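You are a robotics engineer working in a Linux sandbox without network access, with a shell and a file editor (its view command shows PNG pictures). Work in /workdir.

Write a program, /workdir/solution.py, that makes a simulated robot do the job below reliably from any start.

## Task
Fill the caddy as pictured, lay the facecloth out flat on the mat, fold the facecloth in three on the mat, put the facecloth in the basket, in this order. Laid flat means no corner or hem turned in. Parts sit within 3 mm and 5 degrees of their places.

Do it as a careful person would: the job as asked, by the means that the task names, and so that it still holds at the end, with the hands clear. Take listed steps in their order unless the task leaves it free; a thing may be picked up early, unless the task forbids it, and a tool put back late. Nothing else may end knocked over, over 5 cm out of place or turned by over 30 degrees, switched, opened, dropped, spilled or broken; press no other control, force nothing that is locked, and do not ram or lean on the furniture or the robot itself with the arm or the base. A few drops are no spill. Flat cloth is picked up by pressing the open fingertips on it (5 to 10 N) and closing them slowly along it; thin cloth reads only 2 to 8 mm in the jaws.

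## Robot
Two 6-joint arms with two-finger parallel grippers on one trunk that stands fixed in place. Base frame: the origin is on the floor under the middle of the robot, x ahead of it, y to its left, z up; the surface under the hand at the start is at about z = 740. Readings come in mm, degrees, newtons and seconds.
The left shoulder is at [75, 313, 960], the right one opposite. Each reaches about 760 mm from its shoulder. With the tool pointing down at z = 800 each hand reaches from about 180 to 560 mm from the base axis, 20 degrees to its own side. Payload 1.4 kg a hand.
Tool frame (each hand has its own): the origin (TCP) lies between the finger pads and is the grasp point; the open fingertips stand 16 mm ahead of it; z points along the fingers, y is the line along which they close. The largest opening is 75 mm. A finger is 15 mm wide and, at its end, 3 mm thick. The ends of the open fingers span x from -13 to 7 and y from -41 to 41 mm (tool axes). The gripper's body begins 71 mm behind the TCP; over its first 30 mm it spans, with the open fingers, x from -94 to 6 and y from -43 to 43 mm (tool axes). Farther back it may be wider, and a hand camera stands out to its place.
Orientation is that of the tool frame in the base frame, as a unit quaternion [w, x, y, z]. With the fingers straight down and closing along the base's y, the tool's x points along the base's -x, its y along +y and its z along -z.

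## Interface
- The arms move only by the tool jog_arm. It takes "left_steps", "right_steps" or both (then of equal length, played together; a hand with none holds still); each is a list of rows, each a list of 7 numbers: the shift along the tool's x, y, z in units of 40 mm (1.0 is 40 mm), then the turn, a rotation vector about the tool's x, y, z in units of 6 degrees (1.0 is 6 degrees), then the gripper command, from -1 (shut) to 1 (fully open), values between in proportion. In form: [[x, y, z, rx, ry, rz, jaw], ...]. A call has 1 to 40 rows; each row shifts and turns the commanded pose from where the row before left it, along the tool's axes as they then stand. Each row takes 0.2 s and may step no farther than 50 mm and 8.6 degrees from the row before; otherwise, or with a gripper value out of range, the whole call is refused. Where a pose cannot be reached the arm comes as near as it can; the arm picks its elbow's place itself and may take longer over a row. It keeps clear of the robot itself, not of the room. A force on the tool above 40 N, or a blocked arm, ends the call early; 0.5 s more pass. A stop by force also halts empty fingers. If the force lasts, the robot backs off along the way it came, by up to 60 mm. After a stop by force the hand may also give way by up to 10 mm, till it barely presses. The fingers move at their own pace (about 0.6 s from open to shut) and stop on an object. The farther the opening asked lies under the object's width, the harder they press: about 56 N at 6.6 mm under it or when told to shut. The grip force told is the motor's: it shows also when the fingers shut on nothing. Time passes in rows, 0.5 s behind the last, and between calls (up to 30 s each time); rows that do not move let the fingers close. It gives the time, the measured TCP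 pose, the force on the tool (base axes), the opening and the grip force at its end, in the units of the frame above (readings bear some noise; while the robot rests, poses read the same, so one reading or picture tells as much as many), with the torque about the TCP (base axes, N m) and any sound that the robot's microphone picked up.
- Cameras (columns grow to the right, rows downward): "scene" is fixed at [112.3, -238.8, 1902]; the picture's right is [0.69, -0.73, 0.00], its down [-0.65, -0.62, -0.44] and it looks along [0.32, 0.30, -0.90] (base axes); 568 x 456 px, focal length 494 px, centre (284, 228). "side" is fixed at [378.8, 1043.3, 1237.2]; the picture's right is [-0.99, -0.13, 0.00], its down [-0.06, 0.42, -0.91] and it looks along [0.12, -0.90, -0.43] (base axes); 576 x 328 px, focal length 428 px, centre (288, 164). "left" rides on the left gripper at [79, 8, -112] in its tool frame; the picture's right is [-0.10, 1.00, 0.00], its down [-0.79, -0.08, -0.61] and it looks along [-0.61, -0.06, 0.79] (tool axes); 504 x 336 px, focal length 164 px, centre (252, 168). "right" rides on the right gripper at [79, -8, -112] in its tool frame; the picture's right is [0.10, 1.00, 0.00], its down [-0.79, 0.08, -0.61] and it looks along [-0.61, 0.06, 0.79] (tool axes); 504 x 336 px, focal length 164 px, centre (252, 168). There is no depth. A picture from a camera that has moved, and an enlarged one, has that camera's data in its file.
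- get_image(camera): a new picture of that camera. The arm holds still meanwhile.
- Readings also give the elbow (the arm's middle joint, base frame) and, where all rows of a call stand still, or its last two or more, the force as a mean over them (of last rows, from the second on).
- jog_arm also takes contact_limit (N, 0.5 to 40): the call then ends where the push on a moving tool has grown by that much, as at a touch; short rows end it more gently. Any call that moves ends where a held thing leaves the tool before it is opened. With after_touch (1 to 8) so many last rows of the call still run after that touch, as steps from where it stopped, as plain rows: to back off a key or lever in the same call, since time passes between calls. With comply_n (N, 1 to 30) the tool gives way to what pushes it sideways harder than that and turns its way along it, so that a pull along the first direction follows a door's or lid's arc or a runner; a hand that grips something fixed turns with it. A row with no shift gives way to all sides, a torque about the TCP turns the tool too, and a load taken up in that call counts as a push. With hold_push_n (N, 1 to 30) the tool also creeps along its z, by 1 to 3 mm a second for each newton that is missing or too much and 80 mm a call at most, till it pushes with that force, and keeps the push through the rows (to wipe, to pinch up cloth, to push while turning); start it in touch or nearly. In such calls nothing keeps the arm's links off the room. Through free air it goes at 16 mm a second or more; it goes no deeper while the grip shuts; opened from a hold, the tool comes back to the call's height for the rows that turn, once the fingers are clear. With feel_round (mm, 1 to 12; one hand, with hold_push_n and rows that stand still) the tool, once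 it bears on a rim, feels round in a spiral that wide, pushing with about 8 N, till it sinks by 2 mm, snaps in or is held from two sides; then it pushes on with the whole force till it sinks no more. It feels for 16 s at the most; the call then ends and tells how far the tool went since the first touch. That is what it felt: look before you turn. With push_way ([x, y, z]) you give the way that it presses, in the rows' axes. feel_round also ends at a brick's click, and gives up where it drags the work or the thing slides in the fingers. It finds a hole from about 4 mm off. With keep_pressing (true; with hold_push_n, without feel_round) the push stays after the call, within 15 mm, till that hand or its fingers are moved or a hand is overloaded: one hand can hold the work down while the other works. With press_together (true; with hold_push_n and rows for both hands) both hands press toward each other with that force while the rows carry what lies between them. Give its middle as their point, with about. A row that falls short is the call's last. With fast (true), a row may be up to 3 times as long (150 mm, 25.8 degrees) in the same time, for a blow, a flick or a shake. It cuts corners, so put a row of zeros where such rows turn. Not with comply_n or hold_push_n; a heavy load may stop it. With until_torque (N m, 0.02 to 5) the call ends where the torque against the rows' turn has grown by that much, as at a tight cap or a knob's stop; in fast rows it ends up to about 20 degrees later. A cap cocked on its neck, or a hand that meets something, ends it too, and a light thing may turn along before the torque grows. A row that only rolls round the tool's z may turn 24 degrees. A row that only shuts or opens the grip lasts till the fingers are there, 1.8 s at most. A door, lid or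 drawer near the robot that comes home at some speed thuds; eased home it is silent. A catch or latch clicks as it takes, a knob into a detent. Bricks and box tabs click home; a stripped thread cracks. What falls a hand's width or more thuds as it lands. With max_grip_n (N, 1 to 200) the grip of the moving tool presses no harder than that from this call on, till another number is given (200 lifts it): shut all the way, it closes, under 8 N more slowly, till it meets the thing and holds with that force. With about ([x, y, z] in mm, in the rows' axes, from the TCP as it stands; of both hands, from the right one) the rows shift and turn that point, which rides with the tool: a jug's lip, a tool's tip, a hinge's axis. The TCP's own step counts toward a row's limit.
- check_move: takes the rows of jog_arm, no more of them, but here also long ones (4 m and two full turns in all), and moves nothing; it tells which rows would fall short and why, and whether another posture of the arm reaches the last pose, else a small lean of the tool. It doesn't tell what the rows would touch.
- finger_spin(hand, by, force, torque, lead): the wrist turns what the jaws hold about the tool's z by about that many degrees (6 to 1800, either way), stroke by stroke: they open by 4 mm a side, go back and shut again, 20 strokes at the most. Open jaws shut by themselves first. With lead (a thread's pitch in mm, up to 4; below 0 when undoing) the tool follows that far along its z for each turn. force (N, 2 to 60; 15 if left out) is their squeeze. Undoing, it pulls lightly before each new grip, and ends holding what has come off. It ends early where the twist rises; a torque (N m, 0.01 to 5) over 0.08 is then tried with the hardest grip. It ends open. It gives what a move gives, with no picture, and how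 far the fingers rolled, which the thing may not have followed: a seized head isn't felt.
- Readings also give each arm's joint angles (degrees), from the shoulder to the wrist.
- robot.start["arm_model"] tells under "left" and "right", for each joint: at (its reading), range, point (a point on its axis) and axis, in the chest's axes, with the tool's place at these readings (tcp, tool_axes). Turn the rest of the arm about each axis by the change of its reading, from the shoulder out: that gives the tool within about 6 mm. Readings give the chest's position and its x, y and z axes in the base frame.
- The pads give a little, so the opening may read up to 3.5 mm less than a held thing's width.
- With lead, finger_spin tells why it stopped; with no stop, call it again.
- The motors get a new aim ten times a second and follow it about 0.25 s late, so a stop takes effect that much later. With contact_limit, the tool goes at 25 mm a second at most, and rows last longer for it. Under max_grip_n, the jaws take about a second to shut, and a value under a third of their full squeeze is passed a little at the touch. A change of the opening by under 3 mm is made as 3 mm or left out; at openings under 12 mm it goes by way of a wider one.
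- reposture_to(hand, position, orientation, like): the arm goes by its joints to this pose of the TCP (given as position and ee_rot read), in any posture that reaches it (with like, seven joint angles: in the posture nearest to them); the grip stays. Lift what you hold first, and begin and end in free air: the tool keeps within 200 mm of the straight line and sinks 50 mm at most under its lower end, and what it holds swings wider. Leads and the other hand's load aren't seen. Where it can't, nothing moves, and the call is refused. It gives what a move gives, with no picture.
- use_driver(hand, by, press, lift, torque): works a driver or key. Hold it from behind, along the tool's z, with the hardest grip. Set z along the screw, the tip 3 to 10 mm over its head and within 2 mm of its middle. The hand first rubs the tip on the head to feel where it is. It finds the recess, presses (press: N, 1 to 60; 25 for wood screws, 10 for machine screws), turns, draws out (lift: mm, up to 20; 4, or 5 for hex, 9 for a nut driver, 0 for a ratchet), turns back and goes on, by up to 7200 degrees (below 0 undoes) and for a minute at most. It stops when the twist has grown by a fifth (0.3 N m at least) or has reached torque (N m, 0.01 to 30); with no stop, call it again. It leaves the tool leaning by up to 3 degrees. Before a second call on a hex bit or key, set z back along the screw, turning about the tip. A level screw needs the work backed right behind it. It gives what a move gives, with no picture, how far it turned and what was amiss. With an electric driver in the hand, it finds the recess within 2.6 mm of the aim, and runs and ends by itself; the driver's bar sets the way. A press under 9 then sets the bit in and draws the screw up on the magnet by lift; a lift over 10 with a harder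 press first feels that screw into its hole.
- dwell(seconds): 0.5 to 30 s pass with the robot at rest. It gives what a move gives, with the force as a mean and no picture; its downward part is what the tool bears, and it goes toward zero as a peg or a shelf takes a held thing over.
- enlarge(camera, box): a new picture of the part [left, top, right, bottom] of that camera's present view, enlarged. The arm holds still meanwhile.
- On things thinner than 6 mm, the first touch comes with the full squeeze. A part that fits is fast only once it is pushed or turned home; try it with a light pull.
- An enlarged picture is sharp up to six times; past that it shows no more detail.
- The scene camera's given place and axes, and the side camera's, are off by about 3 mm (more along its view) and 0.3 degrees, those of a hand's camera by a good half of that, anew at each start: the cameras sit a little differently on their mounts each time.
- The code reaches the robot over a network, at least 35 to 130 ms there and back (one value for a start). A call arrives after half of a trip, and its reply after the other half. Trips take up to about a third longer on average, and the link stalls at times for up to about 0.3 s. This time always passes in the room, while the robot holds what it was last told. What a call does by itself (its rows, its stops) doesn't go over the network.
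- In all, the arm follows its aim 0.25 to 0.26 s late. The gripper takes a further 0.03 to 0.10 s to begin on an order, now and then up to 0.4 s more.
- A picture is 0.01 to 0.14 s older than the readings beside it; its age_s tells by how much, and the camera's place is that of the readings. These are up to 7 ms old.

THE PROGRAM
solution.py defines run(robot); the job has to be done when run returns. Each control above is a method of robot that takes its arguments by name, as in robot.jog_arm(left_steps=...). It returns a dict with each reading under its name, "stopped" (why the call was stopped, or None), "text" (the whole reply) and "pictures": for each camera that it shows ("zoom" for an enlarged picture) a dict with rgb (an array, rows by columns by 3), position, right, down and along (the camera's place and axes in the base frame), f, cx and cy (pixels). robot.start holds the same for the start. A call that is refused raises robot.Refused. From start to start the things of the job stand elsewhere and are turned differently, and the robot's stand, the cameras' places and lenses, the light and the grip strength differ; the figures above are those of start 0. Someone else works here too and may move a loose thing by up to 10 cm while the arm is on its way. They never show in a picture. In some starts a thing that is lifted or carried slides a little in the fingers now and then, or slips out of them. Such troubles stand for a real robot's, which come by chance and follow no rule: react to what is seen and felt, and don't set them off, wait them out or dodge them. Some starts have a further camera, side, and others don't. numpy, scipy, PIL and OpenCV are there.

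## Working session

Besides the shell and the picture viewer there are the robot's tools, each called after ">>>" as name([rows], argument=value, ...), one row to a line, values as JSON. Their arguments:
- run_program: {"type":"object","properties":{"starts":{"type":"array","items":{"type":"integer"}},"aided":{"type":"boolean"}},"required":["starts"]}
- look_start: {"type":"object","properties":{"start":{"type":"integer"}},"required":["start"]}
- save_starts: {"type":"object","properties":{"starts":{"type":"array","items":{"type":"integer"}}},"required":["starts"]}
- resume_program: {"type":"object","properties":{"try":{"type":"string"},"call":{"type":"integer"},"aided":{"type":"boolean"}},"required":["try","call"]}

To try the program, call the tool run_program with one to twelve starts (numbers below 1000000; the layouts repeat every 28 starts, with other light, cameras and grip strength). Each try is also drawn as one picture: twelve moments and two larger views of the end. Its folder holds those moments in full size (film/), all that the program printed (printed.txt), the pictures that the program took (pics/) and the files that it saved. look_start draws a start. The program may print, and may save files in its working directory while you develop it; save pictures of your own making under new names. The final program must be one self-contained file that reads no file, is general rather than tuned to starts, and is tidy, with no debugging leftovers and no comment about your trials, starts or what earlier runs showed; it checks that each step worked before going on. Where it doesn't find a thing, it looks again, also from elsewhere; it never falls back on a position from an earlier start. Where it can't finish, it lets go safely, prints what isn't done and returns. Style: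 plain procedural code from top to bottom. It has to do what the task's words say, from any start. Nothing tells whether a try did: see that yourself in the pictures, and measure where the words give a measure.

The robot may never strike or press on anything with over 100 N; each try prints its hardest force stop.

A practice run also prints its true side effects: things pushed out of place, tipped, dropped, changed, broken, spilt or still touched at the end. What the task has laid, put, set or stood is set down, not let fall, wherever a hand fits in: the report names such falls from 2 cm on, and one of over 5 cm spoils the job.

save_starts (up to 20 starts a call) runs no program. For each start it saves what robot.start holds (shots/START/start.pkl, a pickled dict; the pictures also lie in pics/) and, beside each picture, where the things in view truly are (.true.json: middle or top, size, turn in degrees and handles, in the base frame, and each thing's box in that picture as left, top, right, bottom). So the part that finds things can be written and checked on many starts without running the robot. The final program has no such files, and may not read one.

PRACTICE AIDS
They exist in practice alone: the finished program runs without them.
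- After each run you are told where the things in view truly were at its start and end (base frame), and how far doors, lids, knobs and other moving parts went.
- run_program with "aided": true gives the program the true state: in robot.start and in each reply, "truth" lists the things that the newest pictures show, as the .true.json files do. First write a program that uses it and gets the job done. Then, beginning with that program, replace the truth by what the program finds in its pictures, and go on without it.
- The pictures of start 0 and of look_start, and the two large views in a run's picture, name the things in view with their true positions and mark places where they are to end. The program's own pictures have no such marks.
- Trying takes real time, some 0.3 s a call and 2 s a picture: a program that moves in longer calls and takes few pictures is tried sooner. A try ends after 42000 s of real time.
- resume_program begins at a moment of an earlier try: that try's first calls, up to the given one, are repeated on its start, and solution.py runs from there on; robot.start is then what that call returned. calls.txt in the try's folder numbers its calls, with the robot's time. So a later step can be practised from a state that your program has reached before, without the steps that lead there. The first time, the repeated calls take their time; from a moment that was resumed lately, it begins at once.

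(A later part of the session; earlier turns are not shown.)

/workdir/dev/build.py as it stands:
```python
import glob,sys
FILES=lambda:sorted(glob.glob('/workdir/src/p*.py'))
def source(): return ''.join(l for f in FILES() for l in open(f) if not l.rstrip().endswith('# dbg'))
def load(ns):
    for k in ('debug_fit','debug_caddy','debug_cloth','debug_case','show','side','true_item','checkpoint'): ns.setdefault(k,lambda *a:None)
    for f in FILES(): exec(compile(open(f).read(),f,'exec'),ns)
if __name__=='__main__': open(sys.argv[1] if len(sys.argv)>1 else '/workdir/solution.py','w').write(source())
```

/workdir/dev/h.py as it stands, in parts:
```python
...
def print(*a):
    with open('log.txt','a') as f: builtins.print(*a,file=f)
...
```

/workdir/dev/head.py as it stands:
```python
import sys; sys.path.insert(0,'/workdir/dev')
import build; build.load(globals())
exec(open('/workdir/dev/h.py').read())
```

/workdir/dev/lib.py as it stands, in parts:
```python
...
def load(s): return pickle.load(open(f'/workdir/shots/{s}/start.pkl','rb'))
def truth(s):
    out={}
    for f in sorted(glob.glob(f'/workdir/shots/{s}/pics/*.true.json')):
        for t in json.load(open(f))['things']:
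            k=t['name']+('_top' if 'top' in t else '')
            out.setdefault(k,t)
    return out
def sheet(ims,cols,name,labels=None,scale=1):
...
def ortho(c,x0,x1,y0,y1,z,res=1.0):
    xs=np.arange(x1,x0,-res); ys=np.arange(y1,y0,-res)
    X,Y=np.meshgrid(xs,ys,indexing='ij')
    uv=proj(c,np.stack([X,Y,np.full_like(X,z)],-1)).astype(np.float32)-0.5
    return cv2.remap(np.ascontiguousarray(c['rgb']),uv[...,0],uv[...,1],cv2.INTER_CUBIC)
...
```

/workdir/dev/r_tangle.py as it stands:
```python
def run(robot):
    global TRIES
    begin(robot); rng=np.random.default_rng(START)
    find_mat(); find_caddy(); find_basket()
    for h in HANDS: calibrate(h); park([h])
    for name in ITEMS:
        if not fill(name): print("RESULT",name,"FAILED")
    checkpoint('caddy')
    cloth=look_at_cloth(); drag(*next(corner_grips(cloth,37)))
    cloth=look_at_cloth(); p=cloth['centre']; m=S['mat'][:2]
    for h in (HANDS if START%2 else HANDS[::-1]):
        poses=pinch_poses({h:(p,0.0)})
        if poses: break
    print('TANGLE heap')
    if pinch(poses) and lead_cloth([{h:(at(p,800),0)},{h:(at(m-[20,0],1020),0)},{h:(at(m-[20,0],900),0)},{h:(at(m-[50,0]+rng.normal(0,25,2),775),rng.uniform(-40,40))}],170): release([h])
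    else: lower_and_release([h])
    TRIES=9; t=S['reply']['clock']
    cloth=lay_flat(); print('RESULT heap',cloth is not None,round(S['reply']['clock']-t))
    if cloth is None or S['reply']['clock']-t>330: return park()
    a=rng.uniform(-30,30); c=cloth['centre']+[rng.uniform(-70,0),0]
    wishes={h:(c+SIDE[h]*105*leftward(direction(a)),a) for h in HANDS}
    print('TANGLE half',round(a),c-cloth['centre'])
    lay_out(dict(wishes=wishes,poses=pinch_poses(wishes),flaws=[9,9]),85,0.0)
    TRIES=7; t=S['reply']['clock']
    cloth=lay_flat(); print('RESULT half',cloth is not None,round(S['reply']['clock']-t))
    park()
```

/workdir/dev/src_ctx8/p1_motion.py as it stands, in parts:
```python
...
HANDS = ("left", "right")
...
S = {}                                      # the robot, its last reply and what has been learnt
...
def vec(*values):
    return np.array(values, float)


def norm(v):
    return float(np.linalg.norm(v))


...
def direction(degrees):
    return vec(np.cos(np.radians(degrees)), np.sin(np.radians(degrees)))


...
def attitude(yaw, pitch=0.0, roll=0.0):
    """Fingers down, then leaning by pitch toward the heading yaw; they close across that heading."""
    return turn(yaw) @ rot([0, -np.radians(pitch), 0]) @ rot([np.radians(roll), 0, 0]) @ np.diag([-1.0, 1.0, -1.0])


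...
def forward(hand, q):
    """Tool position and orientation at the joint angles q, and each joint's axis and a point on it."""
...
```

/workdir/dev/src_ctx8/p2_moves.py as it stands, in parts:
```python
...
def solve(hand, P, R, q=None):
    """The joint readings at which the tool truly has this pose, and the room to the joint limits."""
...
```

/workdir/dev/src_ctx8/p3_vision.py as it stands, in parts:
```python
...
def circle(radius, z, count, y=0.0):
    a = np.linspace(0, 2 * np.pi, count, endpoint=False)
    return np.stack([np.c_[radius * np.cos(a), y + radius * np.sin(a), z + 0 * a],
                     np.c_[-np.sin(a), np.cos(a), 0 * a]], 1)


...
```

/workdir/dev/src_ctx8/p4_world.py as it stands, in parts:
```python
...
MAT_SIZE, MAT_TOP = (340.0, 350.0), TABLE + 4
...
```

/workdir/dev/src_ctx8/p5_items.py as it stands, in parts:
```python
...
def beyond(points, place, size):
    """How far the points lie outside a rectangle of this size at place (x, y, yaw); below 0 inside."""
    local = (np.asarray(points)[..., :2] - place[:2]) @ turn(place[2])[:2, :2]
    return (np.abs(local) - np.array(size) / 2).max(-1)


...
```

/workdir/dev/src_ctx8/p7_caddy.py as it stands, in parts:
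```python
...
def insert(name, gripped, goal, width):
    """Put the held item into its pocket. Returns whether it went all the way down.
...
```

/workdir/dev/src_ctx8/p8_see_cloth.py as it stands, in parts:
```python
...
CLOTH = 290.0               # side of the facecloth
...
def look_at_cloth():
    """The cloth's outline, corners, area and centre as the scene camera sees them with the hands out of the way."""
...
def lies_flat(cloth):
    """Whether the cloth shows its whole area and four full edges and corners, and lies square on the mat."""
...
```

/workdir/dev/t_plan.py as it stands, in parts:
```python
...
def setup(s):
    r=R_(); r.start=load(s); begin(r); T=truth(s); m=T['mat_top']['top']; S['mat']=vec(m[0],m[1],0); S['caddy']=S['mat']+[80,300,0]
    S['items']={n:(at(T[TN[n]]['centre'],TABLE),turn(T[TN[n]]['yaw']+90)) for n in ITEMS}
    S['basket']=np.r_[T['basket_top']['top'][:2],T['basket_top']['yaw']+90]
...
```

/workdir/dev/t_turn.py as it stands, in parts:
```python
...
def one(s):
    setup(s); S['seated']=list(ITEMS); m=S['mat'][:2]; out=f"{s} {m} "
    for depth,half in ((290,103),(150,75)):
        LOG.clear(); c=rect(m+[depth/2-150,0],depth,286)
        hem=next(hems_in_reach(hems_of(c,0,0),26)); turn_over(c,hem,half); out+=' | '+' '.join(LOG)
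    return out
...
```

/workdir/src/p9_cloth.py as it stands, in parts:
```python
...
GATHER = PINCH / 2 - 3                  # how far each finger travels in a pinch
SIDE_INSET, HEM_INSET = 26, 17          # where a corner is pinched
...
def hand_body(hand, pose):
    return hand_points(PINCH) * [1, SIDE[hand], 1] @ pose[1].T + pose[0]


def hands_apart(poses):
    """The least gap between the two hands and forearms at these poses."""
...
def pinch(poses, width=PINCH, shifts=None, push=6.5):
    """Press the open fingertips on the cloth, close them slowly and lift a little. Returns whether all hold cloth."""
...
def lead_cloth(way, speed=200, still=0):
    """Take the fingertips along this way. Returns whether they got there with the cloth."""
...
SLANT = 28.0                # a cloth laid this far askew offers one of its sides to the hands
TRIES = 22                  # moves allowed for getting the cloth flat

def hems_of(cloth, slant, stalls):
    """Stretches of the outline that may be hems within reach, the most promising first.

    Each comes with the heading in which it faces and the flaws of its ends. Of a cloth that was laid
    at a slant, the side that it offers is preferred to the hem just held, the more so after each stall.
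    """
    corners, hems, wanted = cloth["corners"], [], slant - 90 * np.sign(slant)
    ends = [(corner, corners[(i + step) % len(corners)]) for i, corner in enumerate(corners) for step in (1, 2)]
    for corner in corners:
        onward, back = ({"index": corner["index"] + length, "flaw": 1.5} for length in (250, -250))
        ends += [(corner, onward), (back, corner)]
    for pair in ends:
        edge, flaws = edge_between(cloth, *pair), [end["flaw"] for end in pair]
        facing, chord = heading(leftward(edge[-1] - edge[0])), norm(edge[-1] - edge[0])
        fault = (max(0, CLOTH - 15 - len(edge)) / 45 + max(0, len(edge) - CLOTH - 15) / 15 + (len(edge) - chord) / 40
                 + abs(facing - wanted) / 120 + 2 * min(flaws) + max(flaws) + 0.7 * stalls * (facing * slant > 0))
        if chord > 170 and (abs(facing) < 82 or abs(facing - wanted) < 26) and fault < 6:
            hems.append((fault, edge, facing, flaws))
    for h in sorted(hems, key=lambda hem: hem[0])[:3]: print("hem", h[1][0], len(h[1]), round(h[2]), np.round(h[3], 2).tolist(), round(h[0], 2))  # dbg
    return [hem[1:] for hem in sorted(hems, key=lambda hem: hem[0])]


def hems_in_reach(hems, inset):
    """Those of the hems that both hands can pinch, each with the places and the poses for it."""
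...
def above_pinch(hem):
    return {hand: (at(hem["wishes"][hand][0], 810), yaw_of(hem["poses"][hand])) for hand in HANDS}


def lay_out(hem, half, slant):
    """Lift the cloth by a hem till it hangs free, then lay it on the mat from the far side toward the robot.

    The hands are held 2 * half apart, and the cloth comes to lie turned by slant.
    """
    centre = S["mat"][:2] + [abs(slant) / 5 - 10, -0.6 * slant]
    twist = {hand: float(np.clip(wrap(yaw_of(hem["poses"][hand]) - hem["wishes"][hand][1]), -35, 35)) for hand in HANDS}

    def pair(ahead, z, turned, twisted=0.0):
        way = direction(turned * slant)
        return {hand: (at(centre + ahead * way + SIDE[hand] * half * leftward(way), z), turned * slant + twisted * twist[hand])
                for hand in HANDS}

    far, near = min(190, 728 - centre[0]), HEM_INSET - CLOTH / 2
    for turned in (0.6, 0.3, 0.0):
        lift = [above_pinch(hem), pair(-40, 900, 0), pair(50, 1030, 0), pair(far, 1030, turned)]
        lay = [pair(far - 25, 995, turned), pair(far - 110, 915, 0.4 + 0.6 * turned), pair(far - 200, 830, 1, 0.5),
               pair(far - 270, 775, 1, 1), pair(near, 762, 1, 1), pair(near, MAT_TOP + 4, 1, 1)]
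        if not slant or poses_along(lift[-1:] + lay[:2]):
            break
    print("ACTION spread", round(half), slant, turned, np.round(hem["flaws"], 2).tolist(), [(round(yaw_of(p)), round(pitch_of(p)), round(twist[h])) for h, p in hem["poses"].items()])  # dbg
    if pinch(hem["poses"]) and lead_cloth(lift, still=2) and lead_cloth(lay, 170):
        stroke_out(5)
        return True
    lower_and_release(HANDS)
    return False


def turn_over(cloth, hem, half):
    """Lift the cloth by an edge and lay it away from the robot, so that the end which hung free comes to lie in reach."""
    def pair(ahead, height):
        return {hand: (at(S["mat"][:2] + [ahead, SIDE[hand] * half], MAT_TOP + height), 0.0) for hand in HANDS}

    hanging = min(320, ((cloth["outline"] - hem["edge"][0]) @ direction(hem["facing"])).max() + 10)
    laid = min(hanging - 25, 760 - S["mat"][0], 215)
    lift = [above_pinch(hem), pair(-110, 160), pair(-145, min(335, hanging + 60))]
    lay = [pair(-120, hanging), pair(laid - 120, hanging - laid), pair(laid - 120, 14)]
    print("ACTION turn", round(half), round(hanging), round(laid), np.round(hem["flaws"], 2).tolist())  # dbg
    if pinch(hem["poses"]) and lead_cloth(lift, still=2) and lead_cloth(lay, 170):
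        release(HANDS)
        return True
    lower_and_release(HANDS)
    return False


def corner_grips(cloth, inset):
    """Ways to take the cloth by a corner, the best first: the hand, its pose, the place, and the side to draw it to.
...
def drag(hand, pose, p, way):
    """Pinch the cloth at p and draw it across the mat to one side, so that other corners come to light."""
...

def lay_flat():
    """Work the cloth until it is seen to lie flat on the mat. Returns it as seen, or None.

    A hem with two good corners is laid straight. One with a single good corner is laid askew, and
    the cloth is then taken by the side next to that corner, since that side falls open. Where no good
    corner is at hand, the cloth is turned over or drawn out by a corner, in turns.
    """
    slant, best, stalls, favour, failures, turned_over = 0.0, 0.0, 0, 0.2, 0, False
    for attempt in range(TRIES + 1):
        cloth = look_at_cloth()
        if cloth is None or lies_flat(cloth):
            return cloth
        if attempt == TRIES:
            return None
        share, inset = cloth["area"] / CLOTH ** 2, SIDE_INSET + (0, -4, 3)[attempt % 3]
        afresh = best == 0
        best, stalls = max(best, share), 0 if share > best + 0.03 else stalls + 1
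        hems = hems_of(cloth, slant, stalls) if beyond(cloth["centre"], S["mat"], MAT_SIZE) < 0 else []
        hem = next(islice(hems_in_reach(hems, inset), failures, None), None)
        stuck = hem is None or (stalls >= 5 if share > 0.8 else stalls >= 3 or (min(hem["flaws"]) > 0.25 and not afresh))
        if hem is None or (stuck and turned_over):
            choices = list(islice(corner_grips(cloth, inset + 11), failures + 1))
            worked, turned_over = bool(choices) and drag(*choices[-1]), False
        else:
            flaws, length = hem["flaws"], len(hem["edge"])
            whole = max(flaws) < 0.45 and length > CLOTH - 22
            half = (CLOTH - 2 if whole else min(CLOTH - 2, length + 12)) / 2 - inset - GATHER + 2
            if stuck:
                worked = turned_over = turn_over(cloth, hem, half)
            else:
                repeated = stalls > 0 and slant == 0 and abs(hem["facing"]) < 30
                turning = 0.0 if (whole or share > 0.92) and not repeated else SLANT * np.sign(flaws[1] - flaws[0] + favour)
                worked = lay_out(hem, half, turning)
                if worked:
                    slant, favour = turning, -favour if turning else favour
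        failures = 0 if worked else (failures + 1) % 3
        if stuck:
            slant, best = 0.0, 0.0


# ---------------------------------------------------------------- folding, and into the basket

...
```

```bash
cd /workdir && cat > dev/top2.py <<'EOF'
# rows of cloth looks with true corners and the places pinched: top2.py RUN start:first-last ... 
import sys,os,re; sys.path.insert(0,'/workdir/dev')
from lib import *
import cv2
run=sys.argv[1]; res=2.2; half=220; ims=[];lab=[]; cols=8
for a in sys.argv[2:]:
    s,r=a.split(':'); f,l=map(int,r.split('-')); d=f'/workdir/runs/{run}_start{s}'; m=truth(int(s)%28)['mat_top']['top']
    log=open(d+'/log.txt').read().split('LOOK ')[1:]
    for blk in log:
        n=int(blk.split()[0])
        if not f<=n<=l: continue
        c=pickle.load(open(f'{d}/s{n:02d}_cloth.pkl','rb')); im=np.ascontiguousarray(ortho(c,m[0]-half,m[0]+half,m[1]-half,m[1]+half,746,res))
        px=lambda p:(int((m[1]+half-p[1])/res),int((m[0]+half-p[0])/res))
        t=re.search(r'\(\[\[.*?\]\]',blk)
        if t:
            for p in eval(t[0][1:]): cv2.circle(im,px(p),3,(255,0,0),-1)
        act=re.search(r'ACTION (\w+) (.*)',blk); tag=''
        if act:
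            tag=act[1][0].upper()
            if act[1]=='drag':
                p=[float(x) for x in re.search(r'\[(.*?)\]',act[2])[1].split()]; cv2.circle(im,px(p),5,(0,0,255),2)
            for p in re.findall(r'WISH \[(.*?)\]',blk): cv2.circle(im,px([float(x) for x in p.split()]),5,(0,0,255),2)
        ims.append(im); lab.append(f'{s} {n} {tag}')
sheet(ims,cols,'/workdir/v/a.png',lab)
EOF
python3 dev/top2.py 028 253:26-33 257:27-34 273:51-58 276:28-35 277:26-33
```

```text
(no output)
```

View /workdir/v/a.png

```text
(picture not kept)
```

```bash
cd /workdir && for s in 256 259 261 262 273; do echo == $s; grep -B2 -A0 "^STOPPED" runs/028_start$s/log.txt | grep -E "STOPPED|ACTION" | sed -e 's/the commanded pose is now the measured one//; s/array//g; s/  */ /g' | cut -c1-520; done
```

```text
== 256
STOPPED 535.9 stopped in row 2 (right hand): the force on the tool passed its limit at 40 N (the readings are from after the stop); the commanded pose is now the me 8 {'left': (([255.5, 20.4, 765. ]), ([ 48.8, 34.5, 112. , 34.5, 91.9, 75.2]), [0.0, 0.2, 0.5], [[49.0, 36.0, 113.0, 33.0, 92.0, 76.0], [49.0, 34.0, 117.0, 31.0, 92.0, 76.0], [48.0, 32.0, 120.0, 29.0, 92.0, 75.0]]), 'right': (([ 348.2, -161.9, 760. ]), ([ 28.7, 36.5, 110.2, 34.5, 87.9, -31.8]), [-0.3, -0.4, -0.5], [[29.0, 37.0, 111.0, 34.0, 88.0, -33.0],
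== 259
ACTION drag right [567.7 88.9] [513.6 115.5] 5 30 36
STOPPED 256.0 stopped in row 4 (right hand): the held thing left the tool; 8 {'right': (([572.3, 93.4, 770.9]), ([38.6, 76.3, 36.4, 27.4, 95.6, 5.5]), [1.3, 1.3, -0.1], [[39.0, 76.0, 38.0, 32.0, 96.0, 6.0], [39.0, 76.0, 38.0, 32.0, 96.0, 6.0], [39.0, 76.0, 38.0, 32.0, 96.0, 6.0]])}
ACTION spread 68 -28.0 0.6 [1.22, 0.02] [(72, 0, 0), (70, 15, 0)]
STOPPED 381.8 stopped in row 7 (left hand): the arm was blocked (arm near the other arm); 8 {'left': (([392.6, -8.8, 767.5]), ([ 36.5, 49.5, 84.2, 46.3, 87.2, 105.8]), [1.6, -0.3, 0.9], [[37.0, 49.0, 87.0, 46.0, 89.0, 106.0], [37.0, 50.0, 85.0, 46.0, 89.0, 106.0], [36.0, 51.0, 84.0, 47.0, 89.0, 106.0]]), 'right': (([524.6, -43.6, 766.1]), ([ 29. , 70.3, 42.1, 56.9, 80.4, -42. ]), [-0.2, 0.6, 2.0], [[29.0, 74.0, 37.0, 59.0, 81.0, -43.0], [29.0, 72.0, 41.0, 57.0, 81.0, -42.0], [29.0, 71.0, 44.0, 56.0, 81.0, -42.0]])}
STOPPED 387.3 fell short 22 {'left': (([391.9, 3.7, 831.2]), ([ 35.6, 42.5, 80.7, 57.4, 88.5, 101.6]), [-0.7, 0.2, -2.0], [[19.0, 53.0, 43.0, 83.0, 90.0, 17.0], [19.0, 48.0, 31.0, 76.0, 98.0, 15.0], [19.0, 48.0, 33.0, 54.0, 97.0, 7.0], [18.0, 59.0, 27.0, 30.0, 90.0, -1.0]]), 'right': (([520.6, -41.8, 822.8]), ([ 29.3, 69.6, 30.6, 68.5, 83.1, -27. ]), [7.3, 3.7, -0.2], [[37.0, 62.0, 25.0, 78.0, 99.0, 25.0], [35.0, 50.0, 32.0, 60.0, 104.0, 15.0], [32.0, 49.0, 34.0, 46.0, 108.0, 11.0], [28.0, 59.0, 23.0, 38.0, 113.0, 
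STOPPED 388.2 fell short 2 {'left': (([393.6, 0.9, 821.6]), ([ 35.8, 43.3, 81.7, 54.9, 88.5, 101.7]), [0.2, 0.6, 1.8], [[36.0, 43.0, 81.0, 57.0, 88.0, 102.0]]), 'right': (([521.3, -42.7, 816.5]), ([ 29.4, 69.4, 32.6, 66.7, 83.8, -26.7]), [-3.0, -1.8, -0.2], [[29.0, 70.0, 31.0, 68.0, 83.0, -27.0]])}
== 261
ACTION spread 75 -28.0 0.6 [0.75, 0.11] [(53, 0, 0), (53, 6, -10)]
STOPPED 336.9 stopped in row 7 (left hand): the arm was blocked (arm near the other arm); 8 {'left': (([305.9, 70.3, 769.9]), ([ 34.1, 31.5, 116.9, 31.9, 87.1, 85.5]), [1.2, -1.3, 1.6], [[34.0, 32.0, 119.0, 29.0, 88.0, 86.0], [34.0, 33.0, 118.0, 29.0, 88.0, 86.0], [34.0, 34.0, 116.0, 30.0, 88.0, 86.0]]), 'right': (([447.1, 20. , 767.6]), ([ 39.9, 67.5, 47.5, 57. , 87.6, -13.5]), [-0.7, 0.4, 0.8], [[39.0, 70.0, 45.0, 58.0, 87.0, -14.0], [40.0, 69.0, 46.0, 57.0, 87.0, -14.0], [40.0, 69.0, 47.0, 57.0, 87.0, -13.0]])}
STOPPED 343.9 fell short 20 {'left': (([369.9, 148.3, 880. ]), ([20.3, 25.8, 96. , 57.9, 88.4, 42.9]), [-3.4, 1.0, -0.6], [[13.0, 34.0, 69.0, 73.0, 90.0, 12.0], [13.0, 37.0, 46.0, 79.0, 93.0, 11.0], [14.0, 42.0, 35.0, 67.0, 92.0, 5.0], [14.0, 48.0, 36.0, 42.0, 86.0, -3.0]]), 'right': (([435. , 32.2, 868.4]), ([40.8, 60.5, 38.2, 71.3, 91.4, 14.1]), [4.0, 3.4, 0.1], [[43.0, 56.0, 29.0, 77.0, 100.0, 35.0], [40.0, 49.0, 29.0, 66.0, 98.0, 15.0], [35.0, 48.0, 30.0, 55.0, 97.0, 7.0], [30.0, 54.0, 25.0, 48.0, 99.0, 8.0]])}
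STOPPED 344.8 fell short 4 {'left': (([367.9, 147.8, 856.6]), ([20.5, 27.4, 99.3, 53.2, 88.3, 42.9]), [0.5, -0.3, 1.8], [[20.0, 26.0, 96.0, 58.0, 88.0, 43.0], [21.0, 33.0, 104.0, 43.0, 88.0, 43.0]]), 'right': (([435. , 32.7, 867.4]), ([40.8, 60.5, 38.3, 71.1, 91.4, 14.1]), [3.6, 2.9, 0.4], [[41.0, 60.0, 38.0, 71.0, 91.0, 14.0], [40.0, 70.0, 34.0, 70.0, 89.0, 14.0]])}
ACTION drag left [410.6 255.2] [450.1 216.4] 5 93 0
STOPPED 367.4 stopped in row 5 (left hand): the held thing left the tool; 8 {'left': (([423.4, 250.7, 768.5]), ([ 0.2, 35.4, 110. , 34.2, 88.5, 90.7]), [1.7, 1.5, 2.7], [[-0.0, 36.0, 112.0, 33.0, 88.0, 92.0], [-0.0, 36.0, 112.0, 33.0, 88.0, 92.0], [-0.0, 36.0, 112.0, 33.0, 88.0, 92.0]])}
STOPPED 753.1 stopped in row 13 (left hand): the held thing left the tool; 32 {'left': (([ 451.6, 144.1, 1012.2]), ([21.2, 28.1, 61.6, 72.4, 86.3, -9.3]), [-0.1, 0.1, -1.4], [[17.0, 26.0, 69.0, 72.0, 84.0, -23.0], [25.0, 35.0, 68.0, 67.0, 86.0, -23.0], [31.0, 49.0, 59.0, 67.0, 87.0, -23.0], [37.0, 72.0, 31.0, 77.0, 88.0, -24.0]])}
== 262
STOPPED 222.7 stopped in row 5 (right hand): the held thing left the tool; 8 {'right': (([454. , -18.8, 767.2]), ([32.7, 68.3, 46.6, 63.3, 90. , 33.1]), [-1.3, -1.2, 1.4], [[33.0, 69.0, 47.0, 62.0, 89.0, 33.0], [33.0, 69.0, 47.0, 62.0, 89.0, 33.0], [33.0, 69.0, 47.0, 62.0, 89.0, 33.0]])}
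STOPPED 727.9 stopped in row 10 (right hand): the held thing left the tool; 16 {'left': (([579.4, 94.5, 878.8]), ([21.4, 62.2, 33.9, 60.5, 88.9, -1.4]), [2.7, -1.0, -1.2], [[21.0, 60.0, 29.0, 50.0, 91.0, 2.0], [21.0, 62.0, 33.0, 60.0, 89.0, -2.0], [21.0, 62.0, 44.0, 64.0, 89.0, -5.0], [21.0, 55.0, 69.0, 57.0, 90.0, -6.0]]), 'right': (([502.2, -57.9, 874.3]), ([27. , 58.2, 41. , 72. , 96. , 48.1]), [-6.5, -3.5, -0.9], [[24.0, 56.0, 30.0, 66.0, 103.0, 27.0], [27.0, 57.0, 40.0, 72.0, 97.0, 46.0], [31.0, 54.0, 62.0, 63
== 273
STOPPED 53.8 stopped in row 6 (left hand): the held thing left the tool; 7 {'left': (([608.6, 309.3, 836.3]), ([ 0.5, 48.2, 72.4, 27.3, 96.5, 6.4]), [1.3, -0.4, 0.0], [[4.0, 44.0, 92.0, 16.0, 108.0, 27.0], [4.0, 39.0, 89.0, 24.0, 107.0, 27.0], [-1.0, 51.0, 68.0, 29.0, 94.0, 3.0]])}
STOPPED 111.3 stopped in row 7 (left hand): the held thing left the tool; 10 {'left': (([556.2, 310.9, 835.8]), ([-1.2, 36. , 94.4, 16.2, 89.3, -3.8]), [-0.3, 0.3, -0.9], [[-6.0, 27.0, 122.0, -2.0, 87.0, -8.0], [-4.0, 24.0, 113.0, 9.0, 88.0, -7.0], [-1.0, 37.0, 94.0, 17.0, 90.0, -4.0], [2.0, 51.0, 68.0, 28.0, 91.0, -1.0]])}
```

```bash
cd /workdir && cat src/p1_motion.py | sed -n 1,140p
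```

```text
"""Fill the toiletry caddy, lay the facecloth flat, fold it in three and put it in the basket."""
from itertools import islice, product

import cv2
import numpy as np
from scipy import ndimage
from scipy.spatial.transform import Rotation

HANDS = ("left", "right")
SIDE = {"left": 1, "right": -1}
JOINTS = [0, 1, 3, 4, 5, 6]                 # the third reading belongs to no real joint
TABLE = 740.0
UP = np.array([0.0, 0.0, 1.0])
TIP = np.array([-3.0, 0.0, 16.0])           # middle of the fingertips, tool frame

S = {}                                      # the robot, its last reply and what has been learnt


# ---------------------------------------------------------------- geometry

def vec(*values):
    return np.array(values, float)


def norm(v):
    return float(np.linalg.norm(v))


def unit(v):
    return np.asarray(v, float) / max(norm(v), 1e-9)


def at(xy, z):
    return vec(xy[0], xy[1], z)


def rot(v):
    return Rotation.from_rotvec(v).as_matrix()


def rotvec(R):
    return Rotation.from_matrix(R).as_rotvec()


def turn(degrees):
    return rot(UP * np.radians(degrees))


def heading(v):
    return float(np.degrees(np.arctan2(v[1], v[0])))


def direction(degrees):
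    return vec(np.cos(np.radians(degrees)), np.sin(np.radians(degrees)))


def wrap(degrees, period=360.0):
    return (degrees + period / 2) % period - period / 2


def attitude(yaw, pitch=0.0, roll=0.0):
    """Fingers down, then leaning by pitch toward the heading yaw; they close across that heading."""
    return turn(yaw) @ rot([0, -np.radians(pitch), 0]) @ rot([np.radians(roll), 0, 0]) @ np.diag([-1.0, 1.0, -1.0])


def yaw_of(pose):
    return wrap(heading(pose[1][:, 1]) - 90)


def pitch_of(pose):
    return float(np.degrees(np.arccos(np.clip(-pose[1][2, 2], -1, 1))))


def combined(a, b):
    return a[0] + a[1] @ b[0], a[1] @ b[1]


def inverted(a):
    return -a[1].T @ a[0], a[1].T


def raised(pose, height):
    return pose[0] + UP * height, pose[1]


def from_shoulder(hand, p):
    return vec(p[0], p[1]) - S["arm"][hand]["points"][0][:2]


# ---------------------------------------------------------------- arm model

def load_arm(start, hand):
    model = start["arm_model"][hand]
    chest = np.array(start["chest position"])
    return {"at": np.array(model["at"])[JOINTS], "range": np.array(model["range"])[JOINTS],
            "points": np.array(model["point"])[JOINTS] + chest,
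            "axes": np.array([unit(model["axis"][j]) for j in JOINTS]),
            "tcp": np.array(model["tcp"]) + chest,
            "tool": Rotation.from_matrix(np.array(model["tool_axes"]).T).as_matrix()}


def forward(hand, q):
    """Tool position and orientation at the joint angles q, and each joint's axis and a point on it."""
    arm = S["arm"][hand]
    turns = rot(arm["axes"] * np.radians(q - arm["at"])[:, None])
    R, t, axes, points = np.eye(3), np.zeros(3), [], []
    for axis, point, Q in zip(arm["axes"], arm["points"], turns):
        axes.append(R @ axis)
        points.append(R @ point + t)
        t, R = t + R @ (point - Q @ point), R @ Q
    return R @ arm["tcp"] + t, R @ arm["tool"], np.array(axes), np.array(points)


def inverse(hand, P, R, q=None):
    """Joint angles for a tool pose, and the room (degrees) to the joint limits and to a straight elbow.

    Out of reach, the room is below 0 and the angles are those that come nearest.
    """
    low, high = S["arm"][hand]["range"].T
    low = np.maximum(low, [-180, -180, 15, -180, -180, -180])
    if q is None:
        q = vec(-SIDE[hand] * heading(from_shoulder(hand, P)), 35, 75, 50, 90, 0)
    best, least, damping = q, np.inf, 20.0
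    for _ in range(30):
        p, r, axes, points = forward(hand, q)
        error = np.r_[P - p, 200 * rotvec(R @ r.T)]
        if norm(error) < 0.02:
            return q, float(np.minimum((q - low) * [1, 1, 0.25, 1, 1, 1], high - q).min())
        if norm(error) < least:
            if least - norm(error) < 0.002:
                break
            best, least, left, damping = q, norm(error), error, max(20.0, damping / 4)
            J = np.r_[np.cross(axes, p - points).T, 200 * axes.T]
            pull = J.T @ left
            J = J * ~(((q <= low) & (pull < 0)) | ((q >= high) & (pull > 0)))
        else:
            damping *= 10
        step = np.degrees(np.linalg.solve(J.T @ J + damping * np.eye(6), J.T @ left))
        q = np.clip(best + step * min(1, 25 / max(1e-9, np.abs(step).max())), low, high)
    return best, -0.01 - least
```

```bash
cd /workdir && cat > dev/t_apart.py <<'EOF'
import sys,re,glob; sys.path.insert(0,'/workdir/dev')
from t_plan import *
import builtins
def detail(poses):
    bodies=[]
    for hand,(P,R) in poses.items():
        joints=forward(hand,solve(hand,P,R)[0])[3]
        bodies.append({'body':(hand_body(hand,(P,R)),0),'fore':(np.linspace(joints[2],joints[3],12),45),'wrist':(np.linspace(joints[3],P-110*R[:,2],8),45)})
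    return {a[0]+b[0]:round(float((np.linalg.norm(pa[:,None]-pb,axis=-1)-ra-rb).min())) for a,(pa,ra) in bodies[0].items() for b,(pb,rb) in bodies[1].items()}
rows=[]
for d in sorted(glob.glob('/workdir/runs/02[2678]_*')+glob.glob('/workdir/runs/02[01]_*')):
    try: log=open(d+'/log.txt').read()
    except: continue
    s=int(d.split('start')[1]); setup(s%28)
    for blk in log.split('ACTION ')[1:]:
        if not blk.startswith('spread'): continue
        yp=re.findall(r'\((-?\d+), (-?\d+), (-?\d+)\)',blk.split('\n')[0]); P=re.findall(r'shut (\w+) [\d.]+ P \[(.*?)\]',blk)
        if len(yp)!=2 or len(P)!=2: continue
        poses={h:(vec(*map(float,p.split())),attitude(float(y[0]),float(y[1]))) for (h,p),y in zip(P,yp)}
        rows.append((hands_apart(poses),'near the other' in blk,'fell short' in blk,d[14:],[y[:2] for y in yp],round(norm(poses['left'][0]-poses['right'][0])),detail(poses)))
rows.sort(key=lambda r:r[0]); builtins.print(len(rows))
for r in rows[:22]+[r for r in rows[22:] if r[1] or r[2]]: builtins.print(round(r[0]),*r[1:])
EOF
python3 dev/t_apart.py | sed "s/'//g"; grep -A1 "FELL SHORT" runs/028_start259/log.txt | grep FELL | cut -c1-400
```

```text
139
18 False False 028_start274 [(26, 0), (33, 0)] 137 {bb: 18, bf: 106, bw: 38, fb: 110, ff: 41, fw: 41, wb: 37, wf: 41, ww: 41}
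21 True True 028_start259 [(72, 0), (70, 15)] 132 {bb: 21, bf: 78, bw: 32, fb: 94, ff: 32, fw: 41, wb: 32, wf: 31, ww: 41}
22 True False 027_start1001 [(-68, 21), (-64, 0)] 137 {bb: 22, bf: 91, bw: 38, fb: 82, ff: 42, fw: 40, wb: 38, wf: 45, ww: 44}
24 False False 028_start252 [(-52, 0), (-2, 0)] 185 {bb: 24, bf: 119, bw: 83, fb: 110, ff: 39, fw: 39, wb: 38, wf: 62, ww: 62}
24 False False 028_start277 [(8, 0), (31, 21)] 166 {bb: 24, bf: 132, bw: 69, fb: 95, ff: 82, fw: 82, wb: 65, wf: 82, ww: 80}
24 False False 028_start259 [(-16, 6), (14, 15)] 159 {bb: 24, bf: 131, bw: 71, fb: 97, ff: 81, fw: 81, wb: 53, wf: 81, ww: 81}
25 False False 028_start256 [(-26, 0), (7, 9)] 181 {bb: 25, bf: 111, bw: 40, fb: 120, ff: 65, fw: 65, wb: 78, wf: 65, ww: 65}
27 False False 027_start1001 [(-41, 18), (-19, 0)] 160 {bb: 27, bf: 89, bw: 54, fb: 132, ff: 80, fw: 80, wb: 71, wf: 80, ww: 79}
28 False False 020_start142 [(43, 0), (105, 0)] 195 {bb: 28, bf: 122, bw: 89, fb: 111, ff: 48, fw: 63, wb: 44, wf: 48, ww: 63}
29 False False 027_start1001 [(-55, 0), (-26, 0)] 178 {bb: 29, bf: 115, bw: 62, fb: 121, ff: 65, fw: 65, wb: 77, wf: 65, ww: 65}
32 False False 028_start256 [(-36, 0), (-7, 0)] 180 {bb: 32, bf: 120, bw: 78, fb: 120, ff: 68, fw: 68, wb: 64, wf: 68, ww: 68}
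33 False False 020_start144 [(-81, 3), (-60, 0)] 210 {bb: 70, bf: 148, bw: 110, fb: 122, ff: 34, fw: 34, wb: 93, wf: 103, ww: 103}
35 False False 028_start271 [(12, 30), (11, 21)] 146 {bb: 35, bf: 109, bw: 45, fb: 131, ff: 82, fw: 82, wb: 46, wf: 80, ww: 56}
36 False False 028_start262 [(22, 0), (65, 0)] 196 {bb: 36, bf: 130, bw: 94, fb: 116, ff: 77, fw: 77, wb: 46, wf: 77, ww: 77}
37 False False 028_start271 [(-42, 18), (7, 0)] 204 {bb: 37, bf: 109, bw: 85, fb: 150, ff: 109, fw: 109, wb: 104, wf: 109, ww: 109}
37 False False 028_start262 [(-41, 9), (-23, 0)] 170 {bb: 37, bf: 112, bw: 68, fb: 127, ff: 72, fw: 72, wb: 73, wf: 72, ww: 72}
38 True True 028_start261 [(53, 0), (53, 6)] 153 {bb: 38, bf: 117, bw: 48, fb: 119, ff: 48, fw: 56, wb: 51, wf: 48, ww: 56}
38 False False 028_start273 [(-43, 18), (6, 0)] 198 {bb: 38, bf: 105, bw: 76, fb: 152, ff: 108, fw: 108, wb: 106, wf: 108, ww: 108}
39 False False 026_start173 [(34, 0), (17, 0)] 149 {bb: 39, bf: 123, bw: 50, fb: 120, ff: 60, fw: 72, wb: 50, wf: 60, ww: 59}
39 False False 028_start262 [(8, 24), (52, 33)] 164 {bb: 39, bf: 144, bw: 103, fb: 119, ff: 128, fw: 128, wb: 70, wf: 125, ww: 115}
40 False False 028_start273 [(7, 39), (-13, 21)] 173 {bb: 40, bf: 142, bw: 57, fb: 115, ff: 89, fw: 84, wb: 48, wf: 89, ww: 58}
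42 False False 020_start145 [(37, 0), (21, 0)] 152 {bb: 42, bf: 114, bw: 53, fb: 119, ff: 59, fw: 73, wb: 52, wf: 59, ww: 62}
FELL SHORT ['clock: 387.3', 'left_grip_width: 3.7', 'left_grip_force: 47.3', 'left hand out of reach, approached as far as the arm can: row 3 (row 3: the arm would meet the other arm; short by 11.0 mm and 4.0 degrees)', 'right_grip_width: 3.4', 'right_grip_force: 51.3', 'stops so far: 1']
FELL SHORT ['clock: 388.2', 'left_grip_width: 3.7', 'left_grip_force: 47.1', 'right_grip_width: 3.4', 'right_grip_force: 50.6', 'right hand out of reach, approached as far as the arm can: row 1 (row 1: the arm would meet the other arm; short by 17.0 mm and 1.0 degrees)', 'stops so far: 1']
```

```bash
cd /workdir && grep -h "flat?" runs/028_start253/log.txt runs/028_start271/log.txt | cut -c1-170; python3 - <<'EOF'
p='src/p9_cloth.py'
s=open(p).read()
a=s.index('    hanging = min(320'); b=s.index('    print("ACTION turn"')
s=s[:a]+'''    hanging = min(310, ((cloth["outline"] - hem["edge"][0]) @ direction(hem["facing"])).max() - 5)
    far = min(hanging - 140, 645 - S["mat"][0], 95)
    lift = [above_pinch(hem), pair(-120, 160), pair(-180, min(330, hanging + 70))]
    lay = [pair(-170, hanging), pair(far - 25, 45), pair(far, 14)]
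'''+s[b:]
s=s.replace('round(hanging), round(laid)','round(hanging), round(far)')
s=s.replace('if chord > 170 and (abs(facing) < 82 or abs(facing - wanted) < 26) and fault < 6:','if chord > 170 + 0.9 * abs(facing) and (abs(facing) < 82 or abs(facing - wanted) < 26) and fault < 8:')
a=s.index('def lay_flat'); b=s.index('# ---------------------------------------------------------------- folding')
s=s[:a]+'''def lay_flat():
    """Work the cloth until it is seen to lie flat on the mat. Returns it as seen, or None.

    A hem with two good corners is laid straight. One with a single good corner is laid askew, and
    the cloth is then taken by the side next to that corner, since that side falls open. Where no good
    corner is at hand, the cloth is turned over, or now and then drawn out by a corner.
    """
    slant, best, stalls, favour, failures, setbacks = 0.0, 0.0, 0, 0.2, 0, 0
    for attempt in range(TRIES + 1):
        cloth = look_at_cloth()
        if cloth is None or lies_flat(cloth):
            return cloth
        if attempt == TRIES:
            return None
        share, inset, afresh = cloth["area"] / CLOTH ** 2, SIDE_INSET + (0, -4, 3)[attempt % 3], best == 0
        best, stalls = max(best, share), 0 if share > best + 0.03 else stalls + 1
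        hems = hems_of(cloth, slant, stalls) if beyond(cloth["centre"], S["mat"], MAT_SIZE) < 0 else []
        hem = next(islice(hems_in_reach(hems, inset), failures, None), None)
        stuck = hem is None or stalls >= (3 if share < 0.8 else 5) or (share < 0.8 and min(hem["flaws"]) > 0.25 and not afresh)
        if hem is None or (stuck and setbacks % 4 == 0):
            choices = list(islice(corner_grips(cloth, inset + 11), failures + 1))
            worked = bool(choices) and drag(*choices[-1])
        else:
            flaws, length = hem["flaws"], len(hem["edge"])
            whole = max(flaws) < 0.45 and length > CLOTH - 22
            half = (CLOTH - 2 if whole else min(CLOTH - 2, length + 12)) / 2 - inset - GATHER + 2
            repeated = stalls > 0 and slant == 0 and abs(hem["facing"]) < 30
            turning = 0.0 if (whole or share > 0.92) and not repeated else SLANT * np.sign(flaws[1] - flaws[0] + favour)
            worked = turn_over(cloth, hem, half) if stuck else lay_out(hem, half, turning)
            if worked:
                slant, favour = turning, -favour if turning else favour
        failures = 0 if worked else (failures + 1) % 3
        if stuck and worked:
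            slant, best, setbacks = 0.0, 0.0, 1 if hem is None else setbacks + 1


'''+s[b:]
s=s.replace('favour, failures, setbacks = 0.0, 0.0, 0, 0.2, 0, 0','favour, failures, setbacks = 0.0, 0.0, 0, 0.2, 0, 1')
s=s.replace('TRIES = 22 ','TRIES = 40 ')
s=s.replace('''    if pinch(hem["poses"]) and lead_cloth(lift, still=2) and lead_cloth(lay, 170):''','''    for h in HANDS: print("WISH", hem["wishes"][h][0])  # dbg
    if pinch(hem["poses"]) and lead_cloth(lift, still=2) and lead_cloth(lay, 170):''')
open(p,'w').write(s)
EOF
python3 dev/lint.py; sed -i 's/((290,103),(150,75))/((290,103),(290,78),(170,70))/' dev/t_turn.py; python3 dev/t_turn.py 0 1 2 4 6 7 9 10 19 22 25 | cut -c1-200
```

```text
flat? 0.351 [(154, 24), (131, 35), (208, 10), (199, 26)] [(106, 6), (93, 2), (64, 11), (74, 10)] -5 11
flat? 0.565 [(238, 17), (150, 6), (281, 19), (195, 16)] [(79, 12), (114, 7), (93, 3), (90, 3)] 27 27
flat? 0.304 [(278, 28), (55, 2), (268, 20), (112, 6)] [(105, 1), (93, 2), (103, 3), (61, 11)] -10 17
flat? 0.444 [(270, 18), (146, 10), (255, 9), (146, 14)] [(89, 2), (80, 4), (101, 5), (94, 3)] 59 36
flat? 0.964 [(264, 4), (274, 9), (286, 7), (286, 16)] [(110, 2), (85, 3), (87, 3), (90, 4)] -14 -1
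flat? 0.976 [(276, 3), (281, 9), (285, 4), (281, 4)] [(89, 4), (97, 1), (90, 3), (89, 4)] 3 -7
flat? 0.903 [(253, 6), (256, 13), (284, 15), (280, 10)] [(90, 3), (88, 3), (92, 3), (93, 4)] 27 26
flat? 0.524 [(256, 33), (73, 22), (268, 40), (243, 10)] [(52, 21), (38, 29), (110, 11), (91, 3)] 39 -24
flat? 0.985 [(282, 6), (288, 7), (283, 5), (279, 6)] [(89, 2), (97, 1), (92, 3), (95, 1)] 66 -29
flat? 0.989 [(284, 2), (284, 4), (287, 7), (285, 3)] [(92, 1), (87, 3), (94, 1), (91, 2)] -12 1
flat? 0.713 [(271, 9), (280, 17), (217, 29), (188, 16)] [(100, 3), (95, 6), (92, 1), (83, 3)] 9 0
flat? 0.738 [(267, 20), (284, 11), (252, 29), (193, 10)] [(95, 3), (90, 2), (91, 1), (58, 12)] 28 30
flat? 0.779 [(192, 6), (262, 14), (275, 12), (290, 6)] [(89, 2), (102, 7), (84, 4), (89, 2)] 28 -41
unused globals ['run']
2032 lines; longest 131
0 [470.  60.]  | [0/0 0/0 18/24] [6/12 6/18 12/21] | [0/0 0/0 18/24] APART29 [6/15 6/21 12/24] | [0/0 0/0 0/0] [0/0 0/3 0/9]
1 [570. -40.]  | [0/0 3/0 24/21] [18/12 30/24 36/30] | [0/0 6/0 27/24] [21/15 33/27 36/30] | [0/0 9/0 12/3] [0/0 24/15 27/21] APART27
2 [470. -40.]  | [0/0 0/0 21/18] [9/6 15/6 18/12] | [0/0 0/0 24/18] APART29 [12/6 18/9 21/15] APART22 | [0/0 0/0 0/0] [0/0 0/0 6/0]
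4 [420.  10.]  | [0/0 0/0 21/21] [6/6 0/0 0/3] | [0/0 0/0 21/21] APART20 [6/9 0/0 3/6] APART29 | [0/0 0/0 0/0] [0/0 0/0 0/0]
6 [470.  10.]  | [0/0 0/0 21/21] [9/9 9/12 15/15] | [0/0 0/0 21/21] APART24 [9/9 12/15 15/18] | [0/0 0/0 0/0] [0/0 0/0 0/0]
7 [520.  60.]  | [0/0 0/0 18/24] [9/15 18/27 21/30] | [0/0 0/0 21/24] [9/18 18/30 24/33] | [0/0 0/0 0/6] [0/0 0/15 6/21] APART23
9 [470. 110.]  | [0/0 0/0 18/24] [6/15 3/24 9/27] | [0/0 0/0 18/24] APART22 [6/18 3/24 9/30] APART26 | [0/0 0/0 0/9] [0/0 0/15 0/18]
10 [520.  10.]  | [0/0 0/0 21/21] [12/12 21/21 24/27] | [0/0 0/0 21/24] [12/12 24/24 27/27] | [0/0 0/0 0/0] [0/0 6/9 12/15]
19 [570.  10.]  | [0/0 0/0 24/24] [15/15 27/27 30/33] | [0/0 0/3 24/24] APART26 [15/18 27/30 33/33] | [0/0 3/3 6/9] [0/0 18/21 24/24] APART30
22 [520. -40.]  | [0/0 0/0 24/18] [15/9 24/18 30/24] | [0/0 0/0 24/21] [15/9 27/21 30/24] APART26 | [0/0 0/0 3/0] [0/0 15/3 18/9]
25 [520. 110.]  | [0/0 0/3 18/24] [6/21 15/30 18/36] | [0/0 0/9 18/27] APART26 [9/24 15/33 21/39] | [0/0 0/9 0/12] APART20 [0/0 0/24 3/27] APART23
```

```bash
cd /workdir && sed -i 's/repeated = stalls > 0 and slant == 0/repeated = stalls > (1 if share > 0.97 else 0) and slant == 0/' src/p9_cloth.py && sed -i 's/TRIES=9;/TRIES=10;/; s/TRIES=7;/TRIES=8;/; s/-t>330/-t>300/' dev/r_tangle.py && cat dev/head.py dev/r_tangle.py > solution.py && python3 -c "
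import sys; sys.path.insert(0,'dev'); exec(open('solution.py').read()); print('ok')"; for s in 281 285 299 301 304 284 282 287 289 293 300 305; do echo -n "$s:$((s%28)) "; done
```

```text
281:1 285:5 299:19 301:21 304:24 284:4 282:2 287:7 289:9 293:13 300:20 305:25 
```

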